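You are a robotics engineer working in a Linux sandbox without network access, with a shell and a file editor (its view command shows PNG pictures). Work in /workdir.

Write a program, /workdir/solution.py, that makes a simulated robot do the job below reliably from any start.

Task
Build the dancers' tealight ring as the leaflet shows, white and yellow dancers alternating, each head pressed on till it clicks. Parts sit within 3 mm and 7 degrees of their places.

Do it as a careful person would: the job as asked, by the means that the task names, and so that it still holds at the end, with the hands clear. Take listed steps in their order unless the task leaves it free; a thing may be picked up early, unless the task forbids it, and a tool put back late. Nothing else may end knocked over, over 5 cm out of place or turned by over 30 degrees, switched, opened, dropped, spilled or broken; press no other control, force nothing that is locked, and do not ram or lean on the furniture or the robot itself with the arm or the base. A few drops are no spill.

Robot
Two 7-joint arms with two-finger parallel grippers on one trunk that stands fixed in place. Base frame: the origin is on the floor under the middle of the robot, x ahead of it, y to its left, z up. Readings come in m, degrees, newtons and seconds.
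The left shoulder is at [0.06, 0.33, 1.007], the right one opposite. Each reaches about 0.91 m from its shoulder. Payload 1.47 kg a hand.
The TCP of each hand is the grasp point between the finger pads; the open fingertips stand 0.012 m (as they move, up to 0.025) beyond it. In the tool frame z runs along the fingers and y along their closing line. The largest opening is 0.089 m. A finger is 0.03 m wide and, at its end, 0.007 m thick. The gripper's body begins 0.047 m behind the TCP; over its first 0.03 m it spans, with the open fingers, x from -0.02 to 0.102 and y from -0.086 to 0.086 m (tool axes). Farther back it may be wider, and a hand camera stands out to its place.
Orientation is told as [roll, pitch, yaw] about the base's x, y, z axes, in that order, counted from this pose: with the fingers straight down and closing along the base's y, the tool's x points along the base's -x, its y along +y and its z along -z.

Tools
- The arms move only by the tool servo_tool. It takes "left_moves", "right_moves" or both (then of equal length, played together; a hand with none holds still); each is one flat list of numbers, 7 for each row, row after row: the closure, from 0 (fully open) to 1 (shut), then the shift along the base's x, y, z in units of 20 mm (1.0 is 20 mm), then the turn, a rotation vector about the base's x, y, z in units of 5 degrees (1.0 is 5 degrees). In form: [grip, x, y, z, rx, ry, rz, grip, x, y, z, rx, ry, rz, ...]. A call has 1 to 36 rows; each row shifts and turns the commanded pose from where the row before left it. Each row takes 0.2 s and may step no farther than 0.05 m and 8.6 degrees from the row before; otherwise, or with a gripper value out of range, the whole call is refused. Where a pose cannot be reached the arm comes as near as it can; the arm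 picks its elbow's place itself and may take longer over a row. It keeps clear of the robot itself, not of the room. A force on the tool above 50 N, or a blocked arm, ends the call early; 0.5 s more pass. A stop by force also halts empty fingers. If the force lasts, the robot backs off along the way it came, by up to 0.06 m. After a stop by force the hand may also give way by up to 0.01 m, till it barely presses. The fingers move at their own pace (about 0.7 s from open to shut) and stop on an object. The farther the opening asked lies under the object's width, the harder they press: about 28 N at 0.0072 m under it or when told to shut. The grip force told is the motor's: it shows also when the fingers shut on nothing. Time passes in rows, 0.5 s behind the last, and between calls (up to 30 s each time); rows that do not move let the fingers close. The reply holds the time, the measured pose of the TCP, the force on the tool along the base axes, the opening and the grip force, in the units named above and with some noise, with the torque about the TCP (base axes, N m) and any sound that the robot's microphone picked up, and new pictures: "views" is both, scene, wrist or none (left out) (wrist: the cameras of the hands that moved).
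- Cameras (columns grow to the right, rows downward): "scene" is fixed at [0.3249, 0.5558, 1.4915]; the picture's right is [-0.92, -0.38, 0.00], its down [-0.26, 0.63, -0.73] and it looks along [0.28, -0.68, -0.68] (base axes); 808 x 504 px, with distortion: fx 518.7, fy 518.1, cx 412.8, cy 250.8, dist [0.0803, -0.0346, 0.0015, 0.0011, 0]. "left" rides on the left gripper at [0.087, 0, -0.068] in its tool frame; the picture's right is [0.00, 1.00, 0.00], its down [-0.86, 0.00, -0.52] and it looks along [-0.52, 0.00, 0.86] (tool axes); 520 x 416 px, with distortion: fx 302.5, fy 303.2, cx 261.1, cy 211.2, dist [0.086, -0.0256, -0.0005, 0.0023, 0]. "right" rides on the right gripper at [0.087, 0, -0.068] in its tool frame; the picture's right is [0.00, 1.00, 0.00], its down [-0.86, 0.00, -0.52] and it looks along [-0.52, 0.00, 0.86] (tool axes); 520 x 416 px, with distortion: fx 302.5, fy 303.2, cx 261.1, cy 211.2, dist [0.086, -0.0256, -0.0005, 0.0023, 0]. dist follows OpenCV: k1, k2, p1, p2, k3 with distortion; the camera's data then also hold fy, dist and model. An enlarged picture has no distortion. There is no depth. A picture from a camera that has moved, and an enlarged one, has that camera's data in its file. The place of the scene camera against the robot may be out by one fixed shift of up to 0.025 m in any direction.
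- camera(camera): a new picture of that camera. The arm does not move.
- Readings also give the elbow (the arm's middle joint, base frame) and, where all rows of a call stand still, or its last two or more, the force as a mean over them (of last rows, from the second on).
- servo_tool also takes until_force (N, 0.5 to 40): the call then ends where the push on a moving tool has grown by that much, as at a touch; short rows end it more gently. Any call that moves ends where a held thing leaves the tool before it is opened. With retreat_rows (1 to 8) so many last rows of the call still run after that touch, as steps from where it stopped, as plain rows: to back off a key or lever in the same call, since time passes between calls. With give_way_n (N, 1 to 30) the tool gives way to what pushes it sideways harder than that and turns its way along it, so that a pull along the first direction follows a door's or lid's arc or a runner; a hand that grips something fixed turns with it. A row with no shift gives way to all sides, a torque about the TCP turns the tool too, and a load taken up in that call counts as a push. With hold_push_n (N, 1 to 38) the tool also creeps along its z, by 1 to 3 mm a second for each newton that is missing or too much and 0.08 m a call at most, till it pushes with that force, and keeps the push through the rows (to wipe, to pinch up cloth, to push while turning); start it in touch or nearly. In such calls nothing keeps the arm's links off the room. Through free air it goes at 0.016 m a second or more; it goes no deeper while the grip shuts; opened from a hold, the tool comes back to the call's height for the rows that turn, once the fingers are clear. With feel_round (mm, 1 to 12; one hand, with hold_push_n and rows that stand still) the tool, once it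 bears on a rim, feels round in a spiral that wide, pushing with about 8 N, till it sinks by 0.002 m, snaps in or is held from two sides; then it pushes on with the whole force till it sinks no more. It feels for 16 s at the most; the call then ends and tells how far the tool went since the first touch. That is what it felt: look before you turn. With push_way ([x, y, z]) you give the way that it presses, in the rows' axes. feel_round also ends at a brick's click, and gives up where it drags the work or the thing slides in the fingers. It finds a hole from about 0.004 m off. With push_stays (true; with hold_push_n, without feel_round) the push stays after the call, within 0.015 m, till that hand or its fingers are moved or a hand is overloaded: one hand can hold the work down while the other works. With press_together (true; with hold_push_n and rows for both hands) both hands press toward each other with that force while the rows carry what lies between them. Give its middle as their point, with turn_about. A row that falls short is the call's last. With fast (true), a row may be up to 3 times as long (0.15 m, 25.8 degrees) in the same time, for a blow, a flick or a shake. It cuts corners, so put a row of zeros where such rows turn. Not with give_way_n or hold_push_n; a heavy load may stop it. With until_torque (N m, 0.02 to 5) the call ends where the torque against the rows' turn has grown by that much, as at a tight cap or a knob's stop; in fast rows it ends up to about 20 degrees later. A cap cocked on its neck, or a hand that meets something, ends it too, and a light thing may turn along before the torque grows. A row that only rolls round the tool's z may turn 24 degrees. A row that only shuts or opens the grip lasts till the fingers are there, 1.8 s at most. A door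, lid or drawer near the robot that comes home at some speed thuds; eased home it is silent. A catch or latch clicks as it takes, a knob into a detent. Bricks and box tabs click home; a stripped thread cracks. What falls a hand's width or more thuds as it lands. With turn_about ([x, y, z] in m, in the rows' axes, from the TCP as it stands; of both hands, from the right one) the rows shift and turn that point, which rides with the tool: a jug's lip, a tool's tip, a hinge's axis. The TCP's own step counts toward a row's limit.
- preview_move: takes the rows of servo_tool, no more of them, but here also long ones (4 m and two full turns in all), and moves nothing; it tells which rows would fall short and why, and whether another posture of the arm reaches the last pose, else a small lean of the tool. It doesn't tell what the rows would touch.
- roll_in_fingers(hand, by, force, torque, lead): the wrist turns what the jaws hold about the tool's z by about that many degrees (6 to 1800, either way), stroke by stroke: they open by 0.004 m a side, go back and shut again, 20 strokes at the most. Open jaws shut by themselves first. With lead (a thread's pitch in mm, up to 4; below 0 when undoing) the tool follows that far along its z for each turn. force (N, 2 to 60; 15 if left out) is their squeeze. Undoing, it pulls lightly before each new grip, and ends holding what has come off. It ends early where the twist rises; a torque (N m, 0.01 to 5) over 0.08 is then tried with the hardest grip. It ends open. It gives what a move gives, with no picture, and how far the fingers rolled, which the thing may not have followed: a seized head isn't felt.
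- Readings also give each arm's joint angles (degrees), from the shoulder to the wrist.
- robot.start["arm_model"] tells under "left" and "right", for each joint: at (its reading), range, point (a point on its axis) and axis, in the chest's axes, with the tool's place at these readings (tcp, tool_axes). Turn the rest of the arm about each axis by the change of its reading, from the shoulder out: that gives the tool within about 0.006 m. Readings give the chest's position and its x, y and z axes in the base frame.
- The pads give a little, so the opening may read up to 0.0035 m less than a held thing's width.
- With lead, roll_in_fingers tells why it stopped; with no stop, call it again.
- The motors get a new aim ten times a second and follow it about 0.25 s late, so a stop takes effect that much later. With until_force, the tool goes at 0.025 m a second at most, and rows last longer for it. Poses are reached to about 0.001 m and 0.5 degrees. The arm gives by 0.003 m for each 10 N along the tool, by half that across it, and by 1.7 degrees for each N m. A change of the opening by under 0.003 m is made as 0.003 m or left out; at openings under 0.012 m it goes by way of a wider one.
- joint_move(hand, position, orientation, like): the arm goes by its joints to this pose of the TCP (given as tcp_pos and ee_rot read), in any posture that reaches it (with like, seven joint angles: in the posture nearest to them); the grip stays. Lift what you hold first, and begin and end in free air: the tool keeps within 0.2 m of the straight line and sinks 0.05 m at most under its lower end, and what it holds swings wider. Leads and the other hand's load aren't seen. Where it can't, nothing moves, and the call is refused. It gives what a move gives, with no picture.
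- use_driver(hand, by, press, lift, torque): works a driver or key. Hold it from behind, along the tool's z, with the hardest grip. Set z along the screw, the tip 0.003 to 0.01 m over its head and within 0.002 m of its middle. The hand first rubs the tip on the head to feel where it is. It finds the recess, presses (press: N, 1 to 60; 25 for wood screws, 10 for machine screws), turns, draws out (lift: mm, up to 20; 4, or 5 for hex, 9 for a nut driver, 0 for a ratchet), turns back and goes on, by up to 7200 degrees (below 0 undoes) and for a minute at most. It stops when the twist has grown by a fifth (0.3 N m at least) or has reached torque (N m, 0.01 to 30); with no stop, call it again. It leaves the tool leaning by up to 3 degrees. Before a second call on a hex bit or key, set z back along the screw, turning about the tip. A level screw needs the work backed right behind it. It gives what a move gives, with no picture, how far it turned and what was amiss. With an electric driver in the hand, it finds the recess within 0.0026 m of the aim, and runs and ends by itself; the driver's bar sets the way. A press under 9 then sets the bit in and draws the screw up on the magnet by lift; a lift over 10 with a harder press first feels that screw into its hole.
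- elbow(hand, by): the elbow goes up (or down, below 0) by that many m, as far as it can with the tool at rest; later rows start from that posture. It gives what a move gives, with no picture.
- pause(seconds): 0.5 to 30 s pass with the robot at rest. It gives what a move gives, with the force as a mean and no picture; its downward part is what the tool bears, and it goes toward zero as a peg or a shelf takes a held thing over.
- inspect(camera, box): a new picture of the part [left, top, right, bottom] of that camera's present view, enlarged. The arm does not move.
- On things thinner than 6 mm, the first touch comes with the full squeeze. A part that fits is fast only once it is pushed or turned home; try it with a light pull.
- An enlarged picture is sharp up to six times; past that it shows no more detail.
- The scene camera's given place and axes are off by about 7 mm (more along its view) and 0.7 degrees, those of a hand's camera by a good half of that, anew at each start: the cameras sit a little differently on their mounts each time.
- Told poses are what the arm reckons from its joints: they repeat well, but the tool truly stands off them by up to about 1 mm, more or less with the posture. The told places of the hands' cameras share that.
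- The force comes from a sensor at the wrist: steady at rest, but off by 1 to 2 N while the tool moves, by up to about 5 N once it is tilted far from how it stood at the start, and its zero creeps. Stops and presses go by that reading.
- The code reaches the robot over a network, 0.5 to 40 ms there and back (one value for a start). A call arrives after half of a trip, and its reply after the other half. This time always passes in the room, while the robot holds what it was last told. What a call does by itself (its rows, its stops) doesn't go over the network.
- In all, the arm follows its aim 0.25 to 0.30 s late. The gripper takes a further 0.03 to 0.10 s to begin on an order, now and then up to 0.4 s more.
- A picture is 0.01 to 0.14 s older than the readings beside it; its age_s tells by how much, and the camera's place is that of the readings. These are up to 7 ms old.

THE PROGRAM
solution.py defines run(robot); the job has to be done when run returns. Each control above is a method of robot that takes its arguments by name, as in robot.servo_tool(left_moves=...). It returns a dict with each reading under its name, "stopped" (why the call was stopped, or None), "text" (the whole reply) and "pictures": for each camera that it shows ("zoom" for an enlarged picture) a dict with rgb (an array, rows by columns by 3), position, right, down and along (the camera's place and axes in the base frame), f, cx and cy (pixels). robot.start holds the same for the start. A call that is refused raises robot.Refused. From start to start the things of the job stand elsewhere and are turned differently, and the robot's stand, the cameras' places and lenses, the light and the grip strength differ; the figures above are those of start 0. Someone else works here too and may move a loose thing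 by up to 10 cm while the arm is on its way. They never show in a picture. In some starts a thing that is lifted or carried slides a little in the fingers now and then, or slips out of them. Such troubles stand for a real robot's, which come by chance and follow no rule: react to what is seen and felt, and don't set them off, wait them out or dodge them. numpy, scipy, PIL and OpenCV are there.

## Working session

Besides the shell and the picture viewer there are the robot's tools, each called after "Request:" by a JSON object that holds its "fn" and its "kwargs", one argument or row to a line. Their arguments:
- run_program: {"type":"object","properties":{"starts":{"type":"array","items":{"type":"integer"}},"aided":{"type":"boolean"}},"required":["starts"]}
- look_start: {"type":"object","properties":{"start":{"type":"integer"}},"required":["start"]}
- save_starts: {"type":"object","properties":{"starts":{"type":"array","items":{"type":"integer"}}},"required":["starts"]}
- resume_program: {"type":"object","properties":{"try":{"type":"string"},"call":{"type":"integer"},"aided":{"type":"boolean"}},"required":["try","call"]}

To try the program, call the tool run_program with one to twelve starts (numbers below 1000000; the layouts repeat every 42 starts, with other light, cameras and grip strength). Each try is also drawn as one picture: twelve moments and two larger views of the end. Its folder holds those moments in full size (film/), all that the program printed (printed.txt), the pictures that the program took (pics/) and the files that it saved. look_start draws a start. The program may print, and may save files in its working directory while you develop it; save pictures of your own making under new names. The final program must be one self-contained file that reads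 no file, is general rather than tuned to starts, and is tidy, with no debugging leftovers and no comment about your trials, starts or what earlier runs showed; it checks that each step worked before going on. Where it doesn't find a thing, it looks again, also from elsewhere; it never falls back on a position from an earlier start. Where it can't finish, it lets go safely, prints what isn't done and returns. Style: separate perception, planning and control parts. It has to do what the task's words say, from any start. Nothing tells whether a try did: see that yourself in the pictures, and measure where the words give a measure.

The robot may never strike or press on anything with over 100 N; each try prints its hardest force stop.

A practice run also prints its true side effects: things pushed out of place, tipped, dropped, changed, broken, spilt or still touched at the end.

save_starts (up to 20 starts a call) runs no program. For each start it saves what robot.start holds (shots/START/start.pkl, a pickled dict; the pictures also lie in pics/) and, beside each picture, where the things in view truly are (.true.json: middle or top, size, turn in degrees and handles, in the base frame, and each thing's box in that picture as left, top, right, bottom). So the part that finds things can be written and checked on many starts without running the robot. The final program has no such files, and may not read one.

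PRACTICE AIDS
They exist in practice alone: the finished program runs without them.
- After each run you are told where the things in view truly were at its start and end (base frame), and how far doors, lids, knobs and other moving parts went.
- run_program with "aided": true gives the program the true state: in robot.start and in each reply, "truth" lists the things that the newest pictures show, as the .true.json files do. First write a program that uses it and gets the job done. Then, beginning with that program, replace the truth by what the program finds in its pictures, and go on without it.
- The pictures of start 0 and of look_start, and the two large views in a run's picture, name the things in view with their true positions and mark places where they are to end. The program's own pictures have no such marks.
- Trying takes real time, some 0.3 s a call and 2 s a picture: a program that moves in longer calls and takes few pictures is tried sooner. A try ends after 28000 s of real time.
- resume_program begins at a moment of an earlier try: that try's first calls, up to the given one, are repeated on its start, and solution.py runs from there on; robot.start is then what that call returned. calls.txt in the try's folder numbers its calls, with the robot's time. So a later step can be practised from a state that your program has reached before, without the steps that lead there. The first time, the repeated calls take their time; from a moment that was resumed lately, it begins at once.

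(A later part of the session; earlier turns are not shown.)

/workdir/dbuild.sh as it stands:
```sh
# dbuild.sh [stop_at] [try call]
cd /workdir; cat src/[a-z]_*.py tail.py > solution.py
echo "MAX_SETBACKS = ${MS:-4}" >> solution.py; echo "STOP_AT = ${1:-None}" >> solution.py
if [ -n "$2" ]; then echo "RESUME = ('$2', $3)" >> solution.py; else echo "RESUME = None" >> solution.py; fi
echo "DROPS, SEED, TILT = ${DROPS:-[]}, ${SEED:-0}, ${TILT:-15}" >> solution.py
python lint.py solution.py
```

```bash
cd /workdir && MS=14 bash dbuild.sh && cat tail.py && cat src/g_control.py && cat src/h_job.py
```

```text
# ---------------------------------------------------------------- development only
import pickle, time, sys, traceback, os
_LOG = open("log.txt", "w")
_REC = []
_ST = {"n": 0, "truth": {}, "job": None, "clock": 0, "t0": time.time()}
_NAMES = {'slotted disc': [DISC], 'dancer': [WHITE, YELLOW], 'brass holder': [HOLDER], 'battery tealight': [TEALIGHT], 'clear tube shade': [TUBE], 'bead head': [HEAD]}
_SHAPES = {s.name: s for s in (DISC, LEAFLET, HOLDER, TEALIGHT, TUBE, HEAD, WHITE, YELLOW)}
np.set_printoptions(precision=4, suppress=True, linewidth=200)


def LOG(*a):
    print(f"[{_ST['n']:3d} {_ST['clock']:6.1f}]", *a, file=_LOG, flush=True)


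def _pk(t):
    return None if t is None else (t.shape.name, t.pose.pos, t.pose.rot, t.score)


def _up(t):
    return None if t is None else Thing(_SHAPES[t[0]], Pose(t[1], t[2]), t[3])


def _err(t):
    if t is None:
        return "None"
    c = t.pose.to_world(UP * (0.0225 if t.shape is TEALIGHT else t.shape.height / 2))
    tr = [q for q in _ST["truth"].values() if t.shape in _NAMES.get(q["name"], [])] if _ST["truth"] else []
    s = f"{t.shape.name} {np.round(c, 4)} lean {t.lean:.1f} yaw {bearing(t.pose.rot[:, 0]):.1f} sc {t.score:.2f}"
    if tr:
        q = min(tr, key=lambda q: np.linalg.norm(c - q["centre"]))
        s += f" | err {np.round((c - q['centre']) * 1e3, 1)} tilt {q['tilt']} yaw {q['yaw']}"
    return s


def _state(job):
    sc = job.scene
    d = {"eyes": [(a.eye.mount.pos, a.eye.mount.rot, a.eye.table_tint, 0) for a in job.arms],
         "closure": [a.closure for a in job.arms],
         "held": [a.held and (_pk(a.held.part), a.held.width) for a in job.arms],
         "job": {k: v for k, v in vars(job).items() if isinstance(v, (int, bool, float, str))},
         "lost": job.lost and job.lost.name,
         "clicked": [SEATS.index(s) for s in job.clicked],
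         "unpressed": [SEATS.index(s) for s in job.unpressed]}
    if sc is not None:
        d.update(leaflet=_pk(sc.leaflet), disc=_pk(sc.disc), loose=[_pk(t) for t in sc.loose],
                 filled=[SEATS.index(s) for s in sc.filled])
    return d


def _restore(job, d, table):
    for a, (p, r, t, _), c, h in zip(job.arms, d["eyes"], d["closure"], d["held"]):
        a.eye.mount, a.eye.table_tint, a.closure = Pose(p, r), t, c
        a.held = h and Held(_up(h[0]), h[1])
    vars(job).update(d["job"])
    job.lost = d["lost"] and _SHAPES[d["lost"]]
    job.unpressed = [SEATS[k] for k in d["unpressed"]]
    job.clicked = {SEATS[k] for k in d.get("clicked", [])}
    sc = job.scene = Scene.__new__(Scene)
    sc.table = Table.__new__(Table)
    vars(sc.table).update(table)
    sc.table.inland = depths(sc.table.top)
    sc.leaflet, sc.disc, sc.loose = _up(d["leaflet"]), _up(d["disc"]), [_up(t) for t in d["loose"]]
    sc.filled = [SEATS[k] for k in d["filled"]]
    job.planner = Planner(sc, job.arms)


class _Robot:
    def __init__(self, robot):
        self._r, self.start, self.Refused = robot, dict(robot.start), robot.Refused

    def __getattr__(self, name):
        def call(**kw):
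            _ST["n"] += 1
            try:
                r = getattr(self._r, name)(**kw)
            except self.Refused as e:
                LOG("REFUSED", name, e, {k: v if isinstance(v, str) else np.round(v, 3) for k, v in kw.items()}, [np.round(a.angles) for a in _ST["job"].arms])
                raise
            _ST["clock"] = r.get("clock", _ST["clock"])
            if r.get("pictures") and r.get("truth"):
                tr = r["truth"]["things"] if isinstance(r["truth"], dict) else r["truth"]
                _ST["truth"] = dict(enumerate(tr))
            h = kw.get("hand") or kw.get("camera") or ("left" if "left_moves" in kw else "right")
            for line in r.get("text", "").splitlines():
                if ":" not in line and line.strip():
                    LOG("!!!! TEXT", line[:200], [np.round(r[x + "_joint angles"]) for x in ("left", "right")])
            if name not in ("camera", "inspect"):
                mv = kw.get(h + "_moves")
                what = f"{len(mv)//7}r g{mv[0]:.2f} d{np.round(np.array(mv[1:4])*len(mv)/7*20,1)}" if mv else ""
                opt = {k: v for k, v in kw.items() if k in ("until_force", "hold_push_n", "feel_round", "give_way_n")}
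                LOG("    .", name[:5], h[0], what, opt or "", "->", np.array(r[h + "_tcp_pos"]), "F", np.array(r[h + "_wrist_force"]),
                    "w", r[h + "_gripper_width"], (r.get("stopped") or "")[:70], r.get("heard") or "")
            return r
        return call


def _wrap(owner, name, show):
    f = getattr(owner, name) if not isinstance(owner, dict) else owner[name]

    def g(*a, **k):
        t = time.process_time()
        try:
            r = f(*a, **k)
        except Trouble as e:
            LOG(name, "TROUBLE", e)
            raise
        LOG(name, show(r, *a), f"({time.process_time() - t:.1f}s)")
        return r
    if isinstance(owner, dict):
        owner[name] = g
    else:
        setattr(owner, name, g)


def _ap(a):
    return f"[{np.round(a.tool.pos, 3)} tilt {angle_between(a.tool.axis, -UP):.0f} cam {bearing(a.tool.rot[:, 0]):.0f} c{a.cost:.0f}]"


def _tr(r, *a):
    return r and f"{r.arm.hand} grip {np.round(r.grip.tool.pos * 1e3)} pitch {np.degrees(np.arcsin(r.grip.tool.rot[2, 0])):.0f} open {r.opening:.3f} {_ap(r.pick)} {_ap(r.put)}"


_wrap(Scene, "find_disc", lambda r, s, *a: _err(s.disc) + " ; " + _err(s.leaflet))
_wrap(Scene, "follow_disc", lambda r, s, *a: _err(s.disc))
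_wrap(Scene, "list_loose", lambda r, s, *a: "".join("\n        " + _err(t).split(" |")[0] for t in s.loose))
_wrap(Scene, "sought_fallen", lambda r, *a: [_err(t).split(" |")[0] for t in r])
_wrap(Scene, "studied", lambda r, *a: _err(r))
_wrap(Scene, "seen_at_seat", lambda r, *a: _err(r))
_wrap(Scene, "confirmed", lambda r, s, p, *a: _err(Thing(p.shape, r)))
_wrap(Scene, "holds", lambda r, *a: r)
_wrap(globals(), "in_hand", lambda r, p, v, *a: _err(r) + f" change {np.round((r.pose.pos - p.pose.pos) @ v.tool.rot * 1e3, 1)}")
_wrap(globals(), "calibrate", lambda r, v, *a: f"{len(v)} views {_err(r)} mount {v[0].eye.mount.pos * 1e3} {turn_between(np.eye(3), v[0].eye.mount.rot)}")
_wrap(globals(), "with_hole_known", lambda r, h, v: f"{r and round(r.lean)} " + str([[(round(a), round(float(hole_darkness(w, h, e)), 2)) for w in v for a in [angle_between(h.pose.axis * (2 * e - 1), w.pose.pos - h.middle)] if a < 70] for e in (0, 1)]))
_wrap(Planner, "transfer", _tr)
_wrap(Planner, "shifting", _tr)
_wrap(Planner, "hindrances", lambda r, *a: [(o.shape.name, np.round(o.middle, 2), bool(s)) for o, s in r])
_wrap(Planner, "dragging", lambda r, s, p, *a: r and f"{r[0].hand} {_ap(r[1])} by {np.round(r[2].middle - p.middle, 3)}")
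_wrap(Planner, "disc_place", lambda r, *a: r)
_wrap(Planner, "two_lookouts", lambda r, *a: r[0].hand)
_wrap(Planner, "pressing", lambda r, *a: r[0].hand + _ap(r[1]))
_look = Arm.look


def _look2(self, *a, **k):
    v = _look(self, *a, **k)
    job = _ST["job"]
    _REC.append(dict(n=_ST["n"], hand=self.hand, tool=(v.tool.pos, v.tool.rot), opening=self.opening, tag=(lambda f: f.f_back.f_code.co_name if f.f_code.co_name == "looks" else f.f_code.co_name)(sys._getframe(1)),
                     state=_state(job), truth=list(_ST["truth"].values())))
    LOG("    look", _REC[-1]["tag"])
    return v


Arm.look = _look2
_step = Job.step
_STATES = {}


def _step2(self):
    if self.acquainted:
        _STATES[_ST["n"]] = _state(self)
        LOG("==== STEP filled", len(self.scene.filled), "real", round(time.time() - _ST["t0"]))
        if STOP_AT is not None and len(self.scene.filled) >= STOP_AT and not self.unpressed:
            return False
    try:
        return _step(self)
    except Trouble as e:
        LOG("!!!! TROUBLE", e, "@", "/".join(f.name for f in traceback.extract_tb(e.__traceback__)[2:] if f.name != "g"))
        if self.setbacks >= MAX_SETBACKS:
            raise SystemExit
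        raise


Job.step = _step2
_insert = Job.insert
_DICE = {}
_print = print


def print(*a, **k):
    if "file" in k or not str(a[0]).startswith("Setback"):
        _print(*a, **k)


def _insert2(self, arm, seat, approach):
    k = SEATS.index(seat)
    if "rng" not in _DICE:
        _DICE["rng"] = np.random.default_rng(int(abs(self.arms[0].robot.start["left_tcp_pos"][0]) * 1e4) + SEED)
        _DICE["todo"] = {int(_DICE["rng"].choice(g)) for g in DROPS}
    if k in _DICE["todo"]:
        _DICE["todo"].discard(k)
        rng = _DICE["rng"]
        self.travel(arm, Stand(arm.pose, arm.angles))
        f = float(np.clip(rng.uniform(-0.45, 1.08), 0, 1))
        angles = arm.angles + f * (approach.hover.angles - arm.angles)
        pose = arm.kinematics.chain(angles)[0].shifted(UP * 0.01)
        pose = Pose(pose.pos, turn(heading(rng.uniform(0, 360)), rng.uniform(0, TILT)) @ pose.rot)
        arm.swing(Stand(pose, angles))
        LOG("DEV DROP", seat.shape.name, "at", round(f, 2), arm.load().middle)
        arm.open_to(arm.opening + 0.012)
        raise Trouble(f"DEV dropped {seat.shape.name}", seat.shape)
    return _insert(self, arm, seat, approach)


Job.insert = _insert2


def run(robot):
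    rb = _Robot(robot)
    old = None
    if RESUME:
        old = pickle.load(open(f"/workdir/runs/{RESUME[0]}/rec.pkl", "rb"))
        for k in ("arm_model", "pictures"):
            rb.start[k] = old["start"][k]
        _ST["n"] = RESUME[1]
    job = _ST["job"] = Job(rb)
    if old:
        _restore(job, old["states"][RESUME[1]], old["table"])
        for a in job.arms:
            a.note(old["start"])
            a.lens = a.view(old["start"]["pictures"][a.hand])
            a.note(rb.start)
        job.setbacks = job.failures = 0
    try:
        job.work()
    except SystemExit:
        pass
    except BaseException:
        LOG(traceback.format_exc())
        print(traceback.format_exc()[-200:])
    finally:
        LOG("END real", round(time.time() - _ST["t0"]))
        print("filled", job.scene and len(job.scene.filled), "calls", _ST["n"], "clock", _ST["clock"], "real", round(time.time() - _ST["t0"]))
        pickle.dump(dict(looks=_REC, states=_STATES, table=job.scene and vars(job.scene.table),
                         start=old["start"] if old else {k: v for k, v in rb.start.items() if k != "pictures"} | {"pictures": {h: rb.start["pictures"][h] for h in ("left", "right")}}), open("rec.pkl", "wb"))


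# ======================================================================================
# Control: one arm's moves, its grip and its camera.
# ======================================================================================

class Arm:
    ROW_SHIFT, ROW_TURN = 0.02, 5.0
    HOMES = {"left": (0.27, 0.50, 1.13), "right": (0.48, -0.325, 1.13)}

    def __init__(self, robot, hand):
        self.robot, self.hand = robot, hand
        self.kinematics = Kinematics(robot.start, hand)
        home = Pose(self.HOMES[hand], level_tool(0, 0))
        self.home = Stand(home, self.kinematics.solve(home))
        self.eye = Eye()
        self.closure = 0.0
        self.held = None
        self.clicks = 0
        self.note(robot.start)
        self.lens = self.view(robot.start["pictures"][hand])

    def note(self, reply):
        rot = Rotation.from_euler("xyz", reply[f"{self.hand}_ee_rot"], degrees=True).as_matrix()
        self.pose = Pose(reply[f"{self.hand}_tcp_pos"], rot @ FINGERS_DOWN)
        self.angles = np.array(reply[f"{self.hand}_joint angles"], float)
        self.opening = float(np.clip(reply[f"{self.hand}_gripper_width"], 0, WIDEST))
        self.clicks += "snap" in str(reply.get("heard"))
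        self.stop = reply.get("stopped") or ""

    def call(self, control, **arguments):
        try:
            reply = getattr(self.robot, control)(**arguments)
        except self.robot.Refused as refusal:
            raise Refusal(f"the robot refused a move: {refusal}") from refusal
        self.note(reply)
        if self.held and ("left the tool" in self.stop or self.opening < self.held.width - 5 * MM):
            shape, self.held = self.held.part.shape, None
            raise Trouble(f"the {shape.name} slipped out of the fingers", shape)
        if "its limit" in self.stop or "blocked" in self.stop:
            raise Trouble(f"the {self.hand} hand met something")
        return reply

    def rows(self, count, shift=np.zeros(3), twist=np.zeros(3), rest=0, **options):
        row = [self.closure, *(shift / count / self.ROW_SHIFT), *(twist / count / self.ROW_TURN)]
        moves = [float(number) for number in row] * count + [self.closure, 0, 0, 0, 0, 0, 0] * rest
        self.call("servo_tool", views="none", **{f"{self.hand}_moves": moves}, **options)

    def line(self, goal, touch=None, pace=0.025):
        """Moves straight to a pose; tells whether a touch of that many newtons came first."""
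        shift, twist = goal.pos - self.pose.pos, turn_between(self.pose.rot, goal.rot)
        count = int(min(35, max(np.linalg.norm(shift) / pace, np.linalg.norm(twist) / 6) + 1))
        self.rows(count, shift, twist, rest=1, **({"until_force": touch} if touch else {}))
        return bool(self.stop)

    def misses(self, goal):
        return (float(np.linalg.norm(goal.pos - self.pose.pos)),
                float(np.linalg.norm(turn_between(self.pose.rot, goal.rot))))

    def move(self, goal, guarded=False, within=2.5 * MM):
        """Moves straight to a pose through what should be free air."""
        for _ in range(3):
            touched = self.line(goal, touch=8 if guarded else None)
            shift, twist = self.misses(goal)
            if shift < (3 * MM if touched else within) and twist < 1:
                return
            if touched:
                raise Trouble(f"the {self.hand} hand met something")
        if shift > 4 * MM or twist > 2:
            raise Trouble(f"the {self.hand} arm fell short")

    def swing(self, stand, halvings=3):
        """Goes to a stand by the joints; if the robot finds no way, by halves or by straight pieces."""
        angles = Rotation.from_matrix(stand.pose.rot @ FINGERS_DOWN).as_euler("xyz", degrees=True)
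        try:
            for _ in range(2):
                self.call("joint_move", hand=self.hand, position=stand.pose.pos.tolist(),
                          orientation=angles.tolist(), like=stand.angles.tolist())
                if "left the tool" not in self.stop:
                    break
        except Refusal:
            if not halvings:
                return self.move(stand.pose, within=6 * MM)
            halfway = (self.angles + stand.angles) / 2
            for stop in (Stand(self.kinematics.chain(halfway)[0], halfway), stand):
                self.swing(stop, halvings - 1)
        if self.misses(stand.pose)[0] > 0.01:
            raise Trouble(f"the {self.hand} arm fell short")

    def press(self, force, seconds, **options):
        """Bears down with a force, following whatever gives way."""
        self.rows(int(round(seconds / 0.2)), hold_push_n=force, push_way=[0, 0, -1], **options)
< truncated lines 329-547 >
...S and seat not in self.clicked:
            self.unpressed += [seat] * self.PRESSES

    def strike_off(self, seat):
        self.scene.filled.remove(seat)
        self.unpressed = [other for other in self.unpressed if other is not seat]
        self.doubted.add(seat)

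    def examine(self, part):
        """Looks at a loose part from two sides; gives it as it really lies, or None."""
        arm, stands = self.planner.two_lookouts(part)
        views = self.looks(arm, stands, part.middle, part.shape.height + 0.045)
        seen = self.scene.studied(part, views)
        if seen.score < SURE or self.scene.is_listed(seen, part):
            seen = None
        elif seen.shape is HEAD:
            for arm, stand in self.planner.end_lookouts(seen) if abs(seen.lean - 90) < 45 else ():
                views += self.looks(arm, [stand], seen.middle, 0.06)
            seen = with_hole_known(seen, views)
        self.scene.replace(part, seen)
        return seen

    def choose(self, shape):
        """A loose part of this kind, examined: one that is in the ring's way, else the likeliest."""
        def merit(part):
            return part.score + 0.1 * (part.lean < 20) + crowds(part, [self.scene.disc.middle])

        while True:
            parts = [part for part in self.scene.loose if part.shape is shape]
            if not parts:
                raise Trouble(f"no loose {shape.name} is in sight", shape)
            part = self.examine(max(parts, key=merit))
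            if part:
                return part

    def check_grip(self, arm, view):
        """Finds how the held part lies in the fingers."""
        part = in_hand(arm.load(), view)
        arm.held = arm.held._replace(part=Thing(part.shape, arm.pose.inverse() @ part.pose, part.score))

    # Handling

    def pick(self, part, transfer):
        arm, grip, approach = transfer.arm, transfer.grip, transfer.pick
        shape, pose = part.shape, part.pose
        turned = pose.inverse() @ approach.part
        back = way_out(approach.tool)
        back = back * depth_in_hand(shape, grip, back @ approach.part.rot)
        self.rise(arm)
        arm.open_to(transfer.opening)
        self.travel(arm, approach.hover)
        for near in (False, True):
            if near:
                arm.move((pose @ turned @ grip.tool).shifted(back + UP * 8 * MM))
            view = arm.look(pose.to_world(shape.middle), shape.height + shape.width + 0.02)
            pose = self.scene.confirmed(part, pose, view)
        pose = pose @ turned
        arm.move((pose @ grip.tool).shifted(back), within=1.5 * MM)
        arm.move(pose @ grip.tool, guarded=True, within=1.5 * MM)
        arm.shut()
        if abs(arm.opening + MM - grip.width) > 3 * MM:
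            arm.open_to(transfer.opening)
            raise Trouble(f"the fingers did not close on the {shape.name}")
        arm.held = Held(Thing(shape, squared(arm.pose.inverse() @ pose, shape)), arm.opening)
        self.scene.replace(part)
        if shape is not DISC:
            arm.line(arm.pose.shifted(UP * 0.015), pace=4 * MM)
            self.rise(arm)
            self.check_grip(arm, arm.look(arm.load().middle, shape.height + shape.width))

    def let_go(self, arm, opening):
        arm.open_to(opening)
        arm.move(arm.pose.shifted(UP * 0.02), within=6 * MM)

    def set_down(self, arm, approach):
        """Stands the held part on the table."""
        self.travel(arm, approach.hover)
        shape = arm.held.part.shape
        self.check_grip(arm, arm.look(arm.load().middle, shape.height + shape.width))
        tool = approach.part @ arm.held.part.pose.inverse()
        arm.move(tool.shifted(UP * 6 * MM))
        arm.line(tool, touch=3)
        part = Thing(shape, approach.part, 1.0)
        arm.open_to(arm.opening + 5 * MM)
        self.let_go(arm, arm.opening + 6 * MM)
        self.scene.loose.append(part)
        return part

    def put_aside(self, part, kept_clear, seat=None):
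        """Moves a part to a free spot, upright or at least on its side; tells whether it could."""
        transfer = self.planner.aside(part, kept_clear, seat)
        if transfer:
            self.pick(part, transfer)
            self.set_down(transfer.arm, transfer.put)
        return bool(transfer)

    def drag(self, part):
        """Draws a fallen dancer into the open; tells whether there was a way."""
        space = self.planner.space(part)
        plan = self.planner.dragging(part, space)
        if plan:
            arm, approach, end = plan
            self.travel(arm, approach.hover)
            arm.shut()
            arm.move(approach.tool.shifted(UP * 6 * MM), guarded=True)
            arm.wipe(at_height(end.middle - part.middle, 0), space)
            short = at_height(arm.pose.pos - approach.tool.pos + part.middle - end.middle, 0)
            end = Thing(end.shape, end.pose.shifted(short))
            self.scene.replace(part, end)
            if not self.examine(end):
                raise Trouble(f"the {part.shape.name} did not follow the fingertips", part.shape)
        return bool(plan)

    def unblock(self, part):
        """Frees a part, or takes away a thing that hems it in, if need be out of the ring again."""
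        scene, flat = self.scene, abs(part.pose.rot[2, 1]) > 0.7
        if flat and self.failures < self.FAILURES_IN_A_ROW / 2 and self.drag(part):
            return
        kept_clear = [scene.disc.middle, part.middle]
        for other, seat in self.planner.hindrances(part):
            if seat is None:
                other = self.examine(other)
                if not other or self.put_aside(other, kept_clear):
                    return
            elif self.planner.can_take(other, self.planner.space(seat)):
                self.strike_off(seat)
                self.has_room, self.setbacks = False, self.setbacks + 1
                if self.put_aside(other, kept_clear):
                    return
                self.tick_off(seat)
        if not self.drag(part):
            raise Trouble(f"no hand can take the {part.shape.name}")

    def make_room(self):
        """Clears the space round the disc and brings the disc within reach of the hands."""
        scene, start = self.scene, self.scene.disc.pose.pos
        place = start if scene.filled else self.planner.disc_place()
        moving, way = apart(start, place) > MM, np.linspace(start, place, 5)
        due = [] if moving else [seat.shape for seat in scene.empty_seats()[:1]]
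        for part in [part for part in scene.loose if part.shape not in due and crowds(part, way)]:
            part = self.examine(part)
            if part and not self.put_aside(part, way) and (scene.filled or crowds(part, way, margin=0)):
                return self.unblock(part)
        if moving:
            self.move_disc(place)
        self.has_room = True

    def move_disc(self, place):
        disc = self.scene.disc
        transfer = self.planner.shifting(place)
        arm = transfer.arm
        self.pick(disc, transfer)
        lift = UP * 12 * MM
        shift = at_height(place - disc.pose.pos, 0)
        arm.line(arm.pose.shifted(lift), pace=4 * MM)
        arm.move(arm.pose.shifted(shift))
        arm.press(3, 1.6)
        self.scene.disc = Thing(DISC, disc.pose.shifted(shift))
        arm.open_to(transfer.opening)
        self.rise(arm)
        self.scene.follow_disc([arm.look()])

    def insert(self, arm, seat, approach):
        """Takes the held part to its seat, looking at both on the way down, and lets it in."""
        scene, shape = self.scene, seat.shape
        self.travel(arm, approach.hover)
        turned = Pose(rot=scene.at_seat(seat).pose.rot.T @ approach.part.rot)
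        for height in (0.016, 2.5 * MM):
            view = arm.look()
            self.check_grip(arm, view)
            goal = scene.aim(seat, view, arm.load()) @ turned
            arm.move(goal.shifted(UP * (seat.depth + height)) @ arm.held.part.pose.inverse(),
                     guarded=height < 0.01, within=MM if height < 0.01 else 2.5 * MM)

        def missing():
            return arm.load().pose.pos[2] - goal.pos[2]

        clicks = arm.clicks
        arm.press(3 if shape is HEAD else 5, (2.0 if shape is HEAD else 1.2) + 50 * seat.depth)
        if missing() > seat.depth - 3 * MM:
            arm.press(6, 0.4, feel_round=4)
        if missing() > seat.depth - 3 * MM:
            raise Trouble(f"the {shape.name} does not go in")
        if shape is not TEALIGHT and missing() > 2.5 * MM:
            arm.press(10, 1.0)
        self.let_go(arm, arm.opening + 2 * Planner.RELEASE + MM)
        self.clicked.discard(seat)
        self.tick_off(seat)
        if arm.clicks > clicks:
            self.note_click(seat)
        scene.loose = [part for part in scene.loose if scene.needed(part.shape)]
        self.rise(arm)
        self.check_seat(seat, [arm.look(scene.at_seat(seat).middle, shape.height + shape.width + 0.02)])

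    def check_seat(self, seat, views):
        if not self.scene.holds(seat, views):
            self.strike_off(seat)
            raise Trouble(f"the {seat.shape.name} does not sit in its place", seat.shape)
        self.count_failures(0)

    def click(self, seat):
        """Presses a head on with the shut fingertips."""
        arm, approach = self.planner.pressing(seat)
        self.travel(arm, approach.hover)
        arm.shut()
        before = self.scene.at_seat(seat).middle
        self.scene.follow_disc([arm.look()])
        arm.move(approach.tool.shifted(self.scene.at_seat(seat).middle - before), guarded=True, within=MM)
        self.unpressed.remove(seat)
        if arm.press_till_click():
            self.note_click(seat)

    def note_click(self, seat):
        self.clicked.add(seat)
        self.unpressed = [other for other in self.unpressed if other is not seat]

    def fill(self, seat):
        """One of the leaflet's steps; a part that cannot go straight to its seat is set right first.

        So is one that would need a slanting hand, which hides the seat from its camera.
        """
        part = self.choose(seat.shape)
        transfer = self.planner.transfer(part, self.planner.onto_seat(seat))
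        awkward = not transfer or (self.failures < 10 and angle_between(transfer.put.tool.axis, -UP) > 26)
        if not (awkward and self.put_aside(part, [self.scene.disc.middle], seat)):
            if transfer:
                self.pick(part, transfer)
                return self.insert(transfer.arm, seat, transfer.put)
            self.unblock(part)
        self.count_failures(self.failures + 1)

    def carry_on(self, arm):
        """Goes on with a part that is still in the hand after a setback."""
        part, planner, seat = arm.load(), self.planner, self.scene.empty_seats()[0]
        put = (seat.shape is part.shape and self.failures % 2 and self.has_room
               and planner.placing(arm, part.shape, arm.grip(), planner.onto_seat(seat), planner.space()))
        if put:
            self.insert(arm, seat, put)
        else:
            self.unload(arm)

    def unload(self, arm):
        """Sets the held part down on a free spot."""
        part, planner = arm.load(), self.planner
        for targets in planner.onto_free_spots(part, [self.scene.disc.middle]):
            put = planner.placing(arm, part.shape, arm.grip(), targets, planner.space())
            if put:
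                return self.set_down(arm, put)
        raise Trouble(f"there is no place to put the {part.shape.name}")

    def look_again(self):
        """After a setback: hands out of the way, then a new look at whatever may have changed."""
        scene, before = self.scene, self.scene.disc
        for arm in self.arms:
            self.rise(arm)
        arm = next((arm for arm in self.arms if arm.held), None)
        if arm:
            stands = self.planner.all_round(arm, before.middle, distances=(0.38, 0.34))
            scene.find_disc(self.looks(arm, stands[2:3] or stands[:1]))
        else:
            for arm in self.arms:
                self.fly(arm, arm.home)
            views = self.survey()
            scene.find_disc(views)
            self.take_stock(views, self.check_ring())
            scene.loose += [Thing(seat.shape, scene.at_seat(seat).pose, 1.0)
                            for seat in scene.empty_seats() if seat in self.doubted]
            self.doubted.clear()
        self.has_room = self.has_room and bool(arm) and apart(before.middle, scene.disc.middle) < 0.02

    def step(self):
        """Does the next thing that is needed; tells whether there was any."""
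        holding = next((arm for arm in self.arms if arm.held), None)
        if not self.acquainted:
            self.get_to_know()
            self.acquainted, self.unsure = True, False
        elif self.unsure:
            self.look_again()
            self.unsure = False
        elif holding:
            self.carry_on(holding)
        elif not self.has_room:
            self.make_room()
        elif self.unpressed:
            self.click(self.unpressed[0])
        elif self.scene.empty_seats():
            self.fill(self.scene.empty_seats()[0])
        else:
            self.check_ring()
            if self.scene.empty_seats():
                raise Trouble("a part has left its place")
            return False
        return True

    def withdraw(self, arm):
        """Puts down whatever a hand still holds and takes the hand clear of the table."""
        if arm.held:
            try:
                self.unload(arm)
            except Trouble:
                arm.lower_and_open()
        if self.planner:
            self.fly(arm, arm.home)

    def report(self, checked):
        empty = self.scene.empty_seats() if self.scene else SEATS
        for name, count in collections.Counter(seat.shape.name for seat in empty).items():
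            print(f"Not done: {count} x {name} still to be fitted.")
        silent = [seat for seat in PEGS if seat not in empty and seat not in self.clicked]
        if silent:
            print(f"Not done: {len(silent)} x head not heard to click.")
        if not empty and not silent:
            print("The ring is built." if checked else "Not done: the last check of the ring.")

    def work(self):
        done = False
        while not done and self.setbacks < self.SETBACKS and self.failures < self.FAILURES_IN_A_ROW:
            try:
                done = not self.step()
            except Trouble as trouble:
                print(f"Setback: {trouble}.")
                self.setbacks += 1
                self.count_failures(self.failures + 1)
                self.unsure = True
                self.lost = trouble.shape or self.lost
        for arm in sorted(self.arms, key=lambda arm: arm.held is not None):
            try:
                self.withdraw(arm)
            except Trouble as trouble:
                print(f"Not done: the {arm.hand} hand is not back at rest, as {trouble}.")
        self.report(done)


def run(robot):
    Job(robot).work()
```

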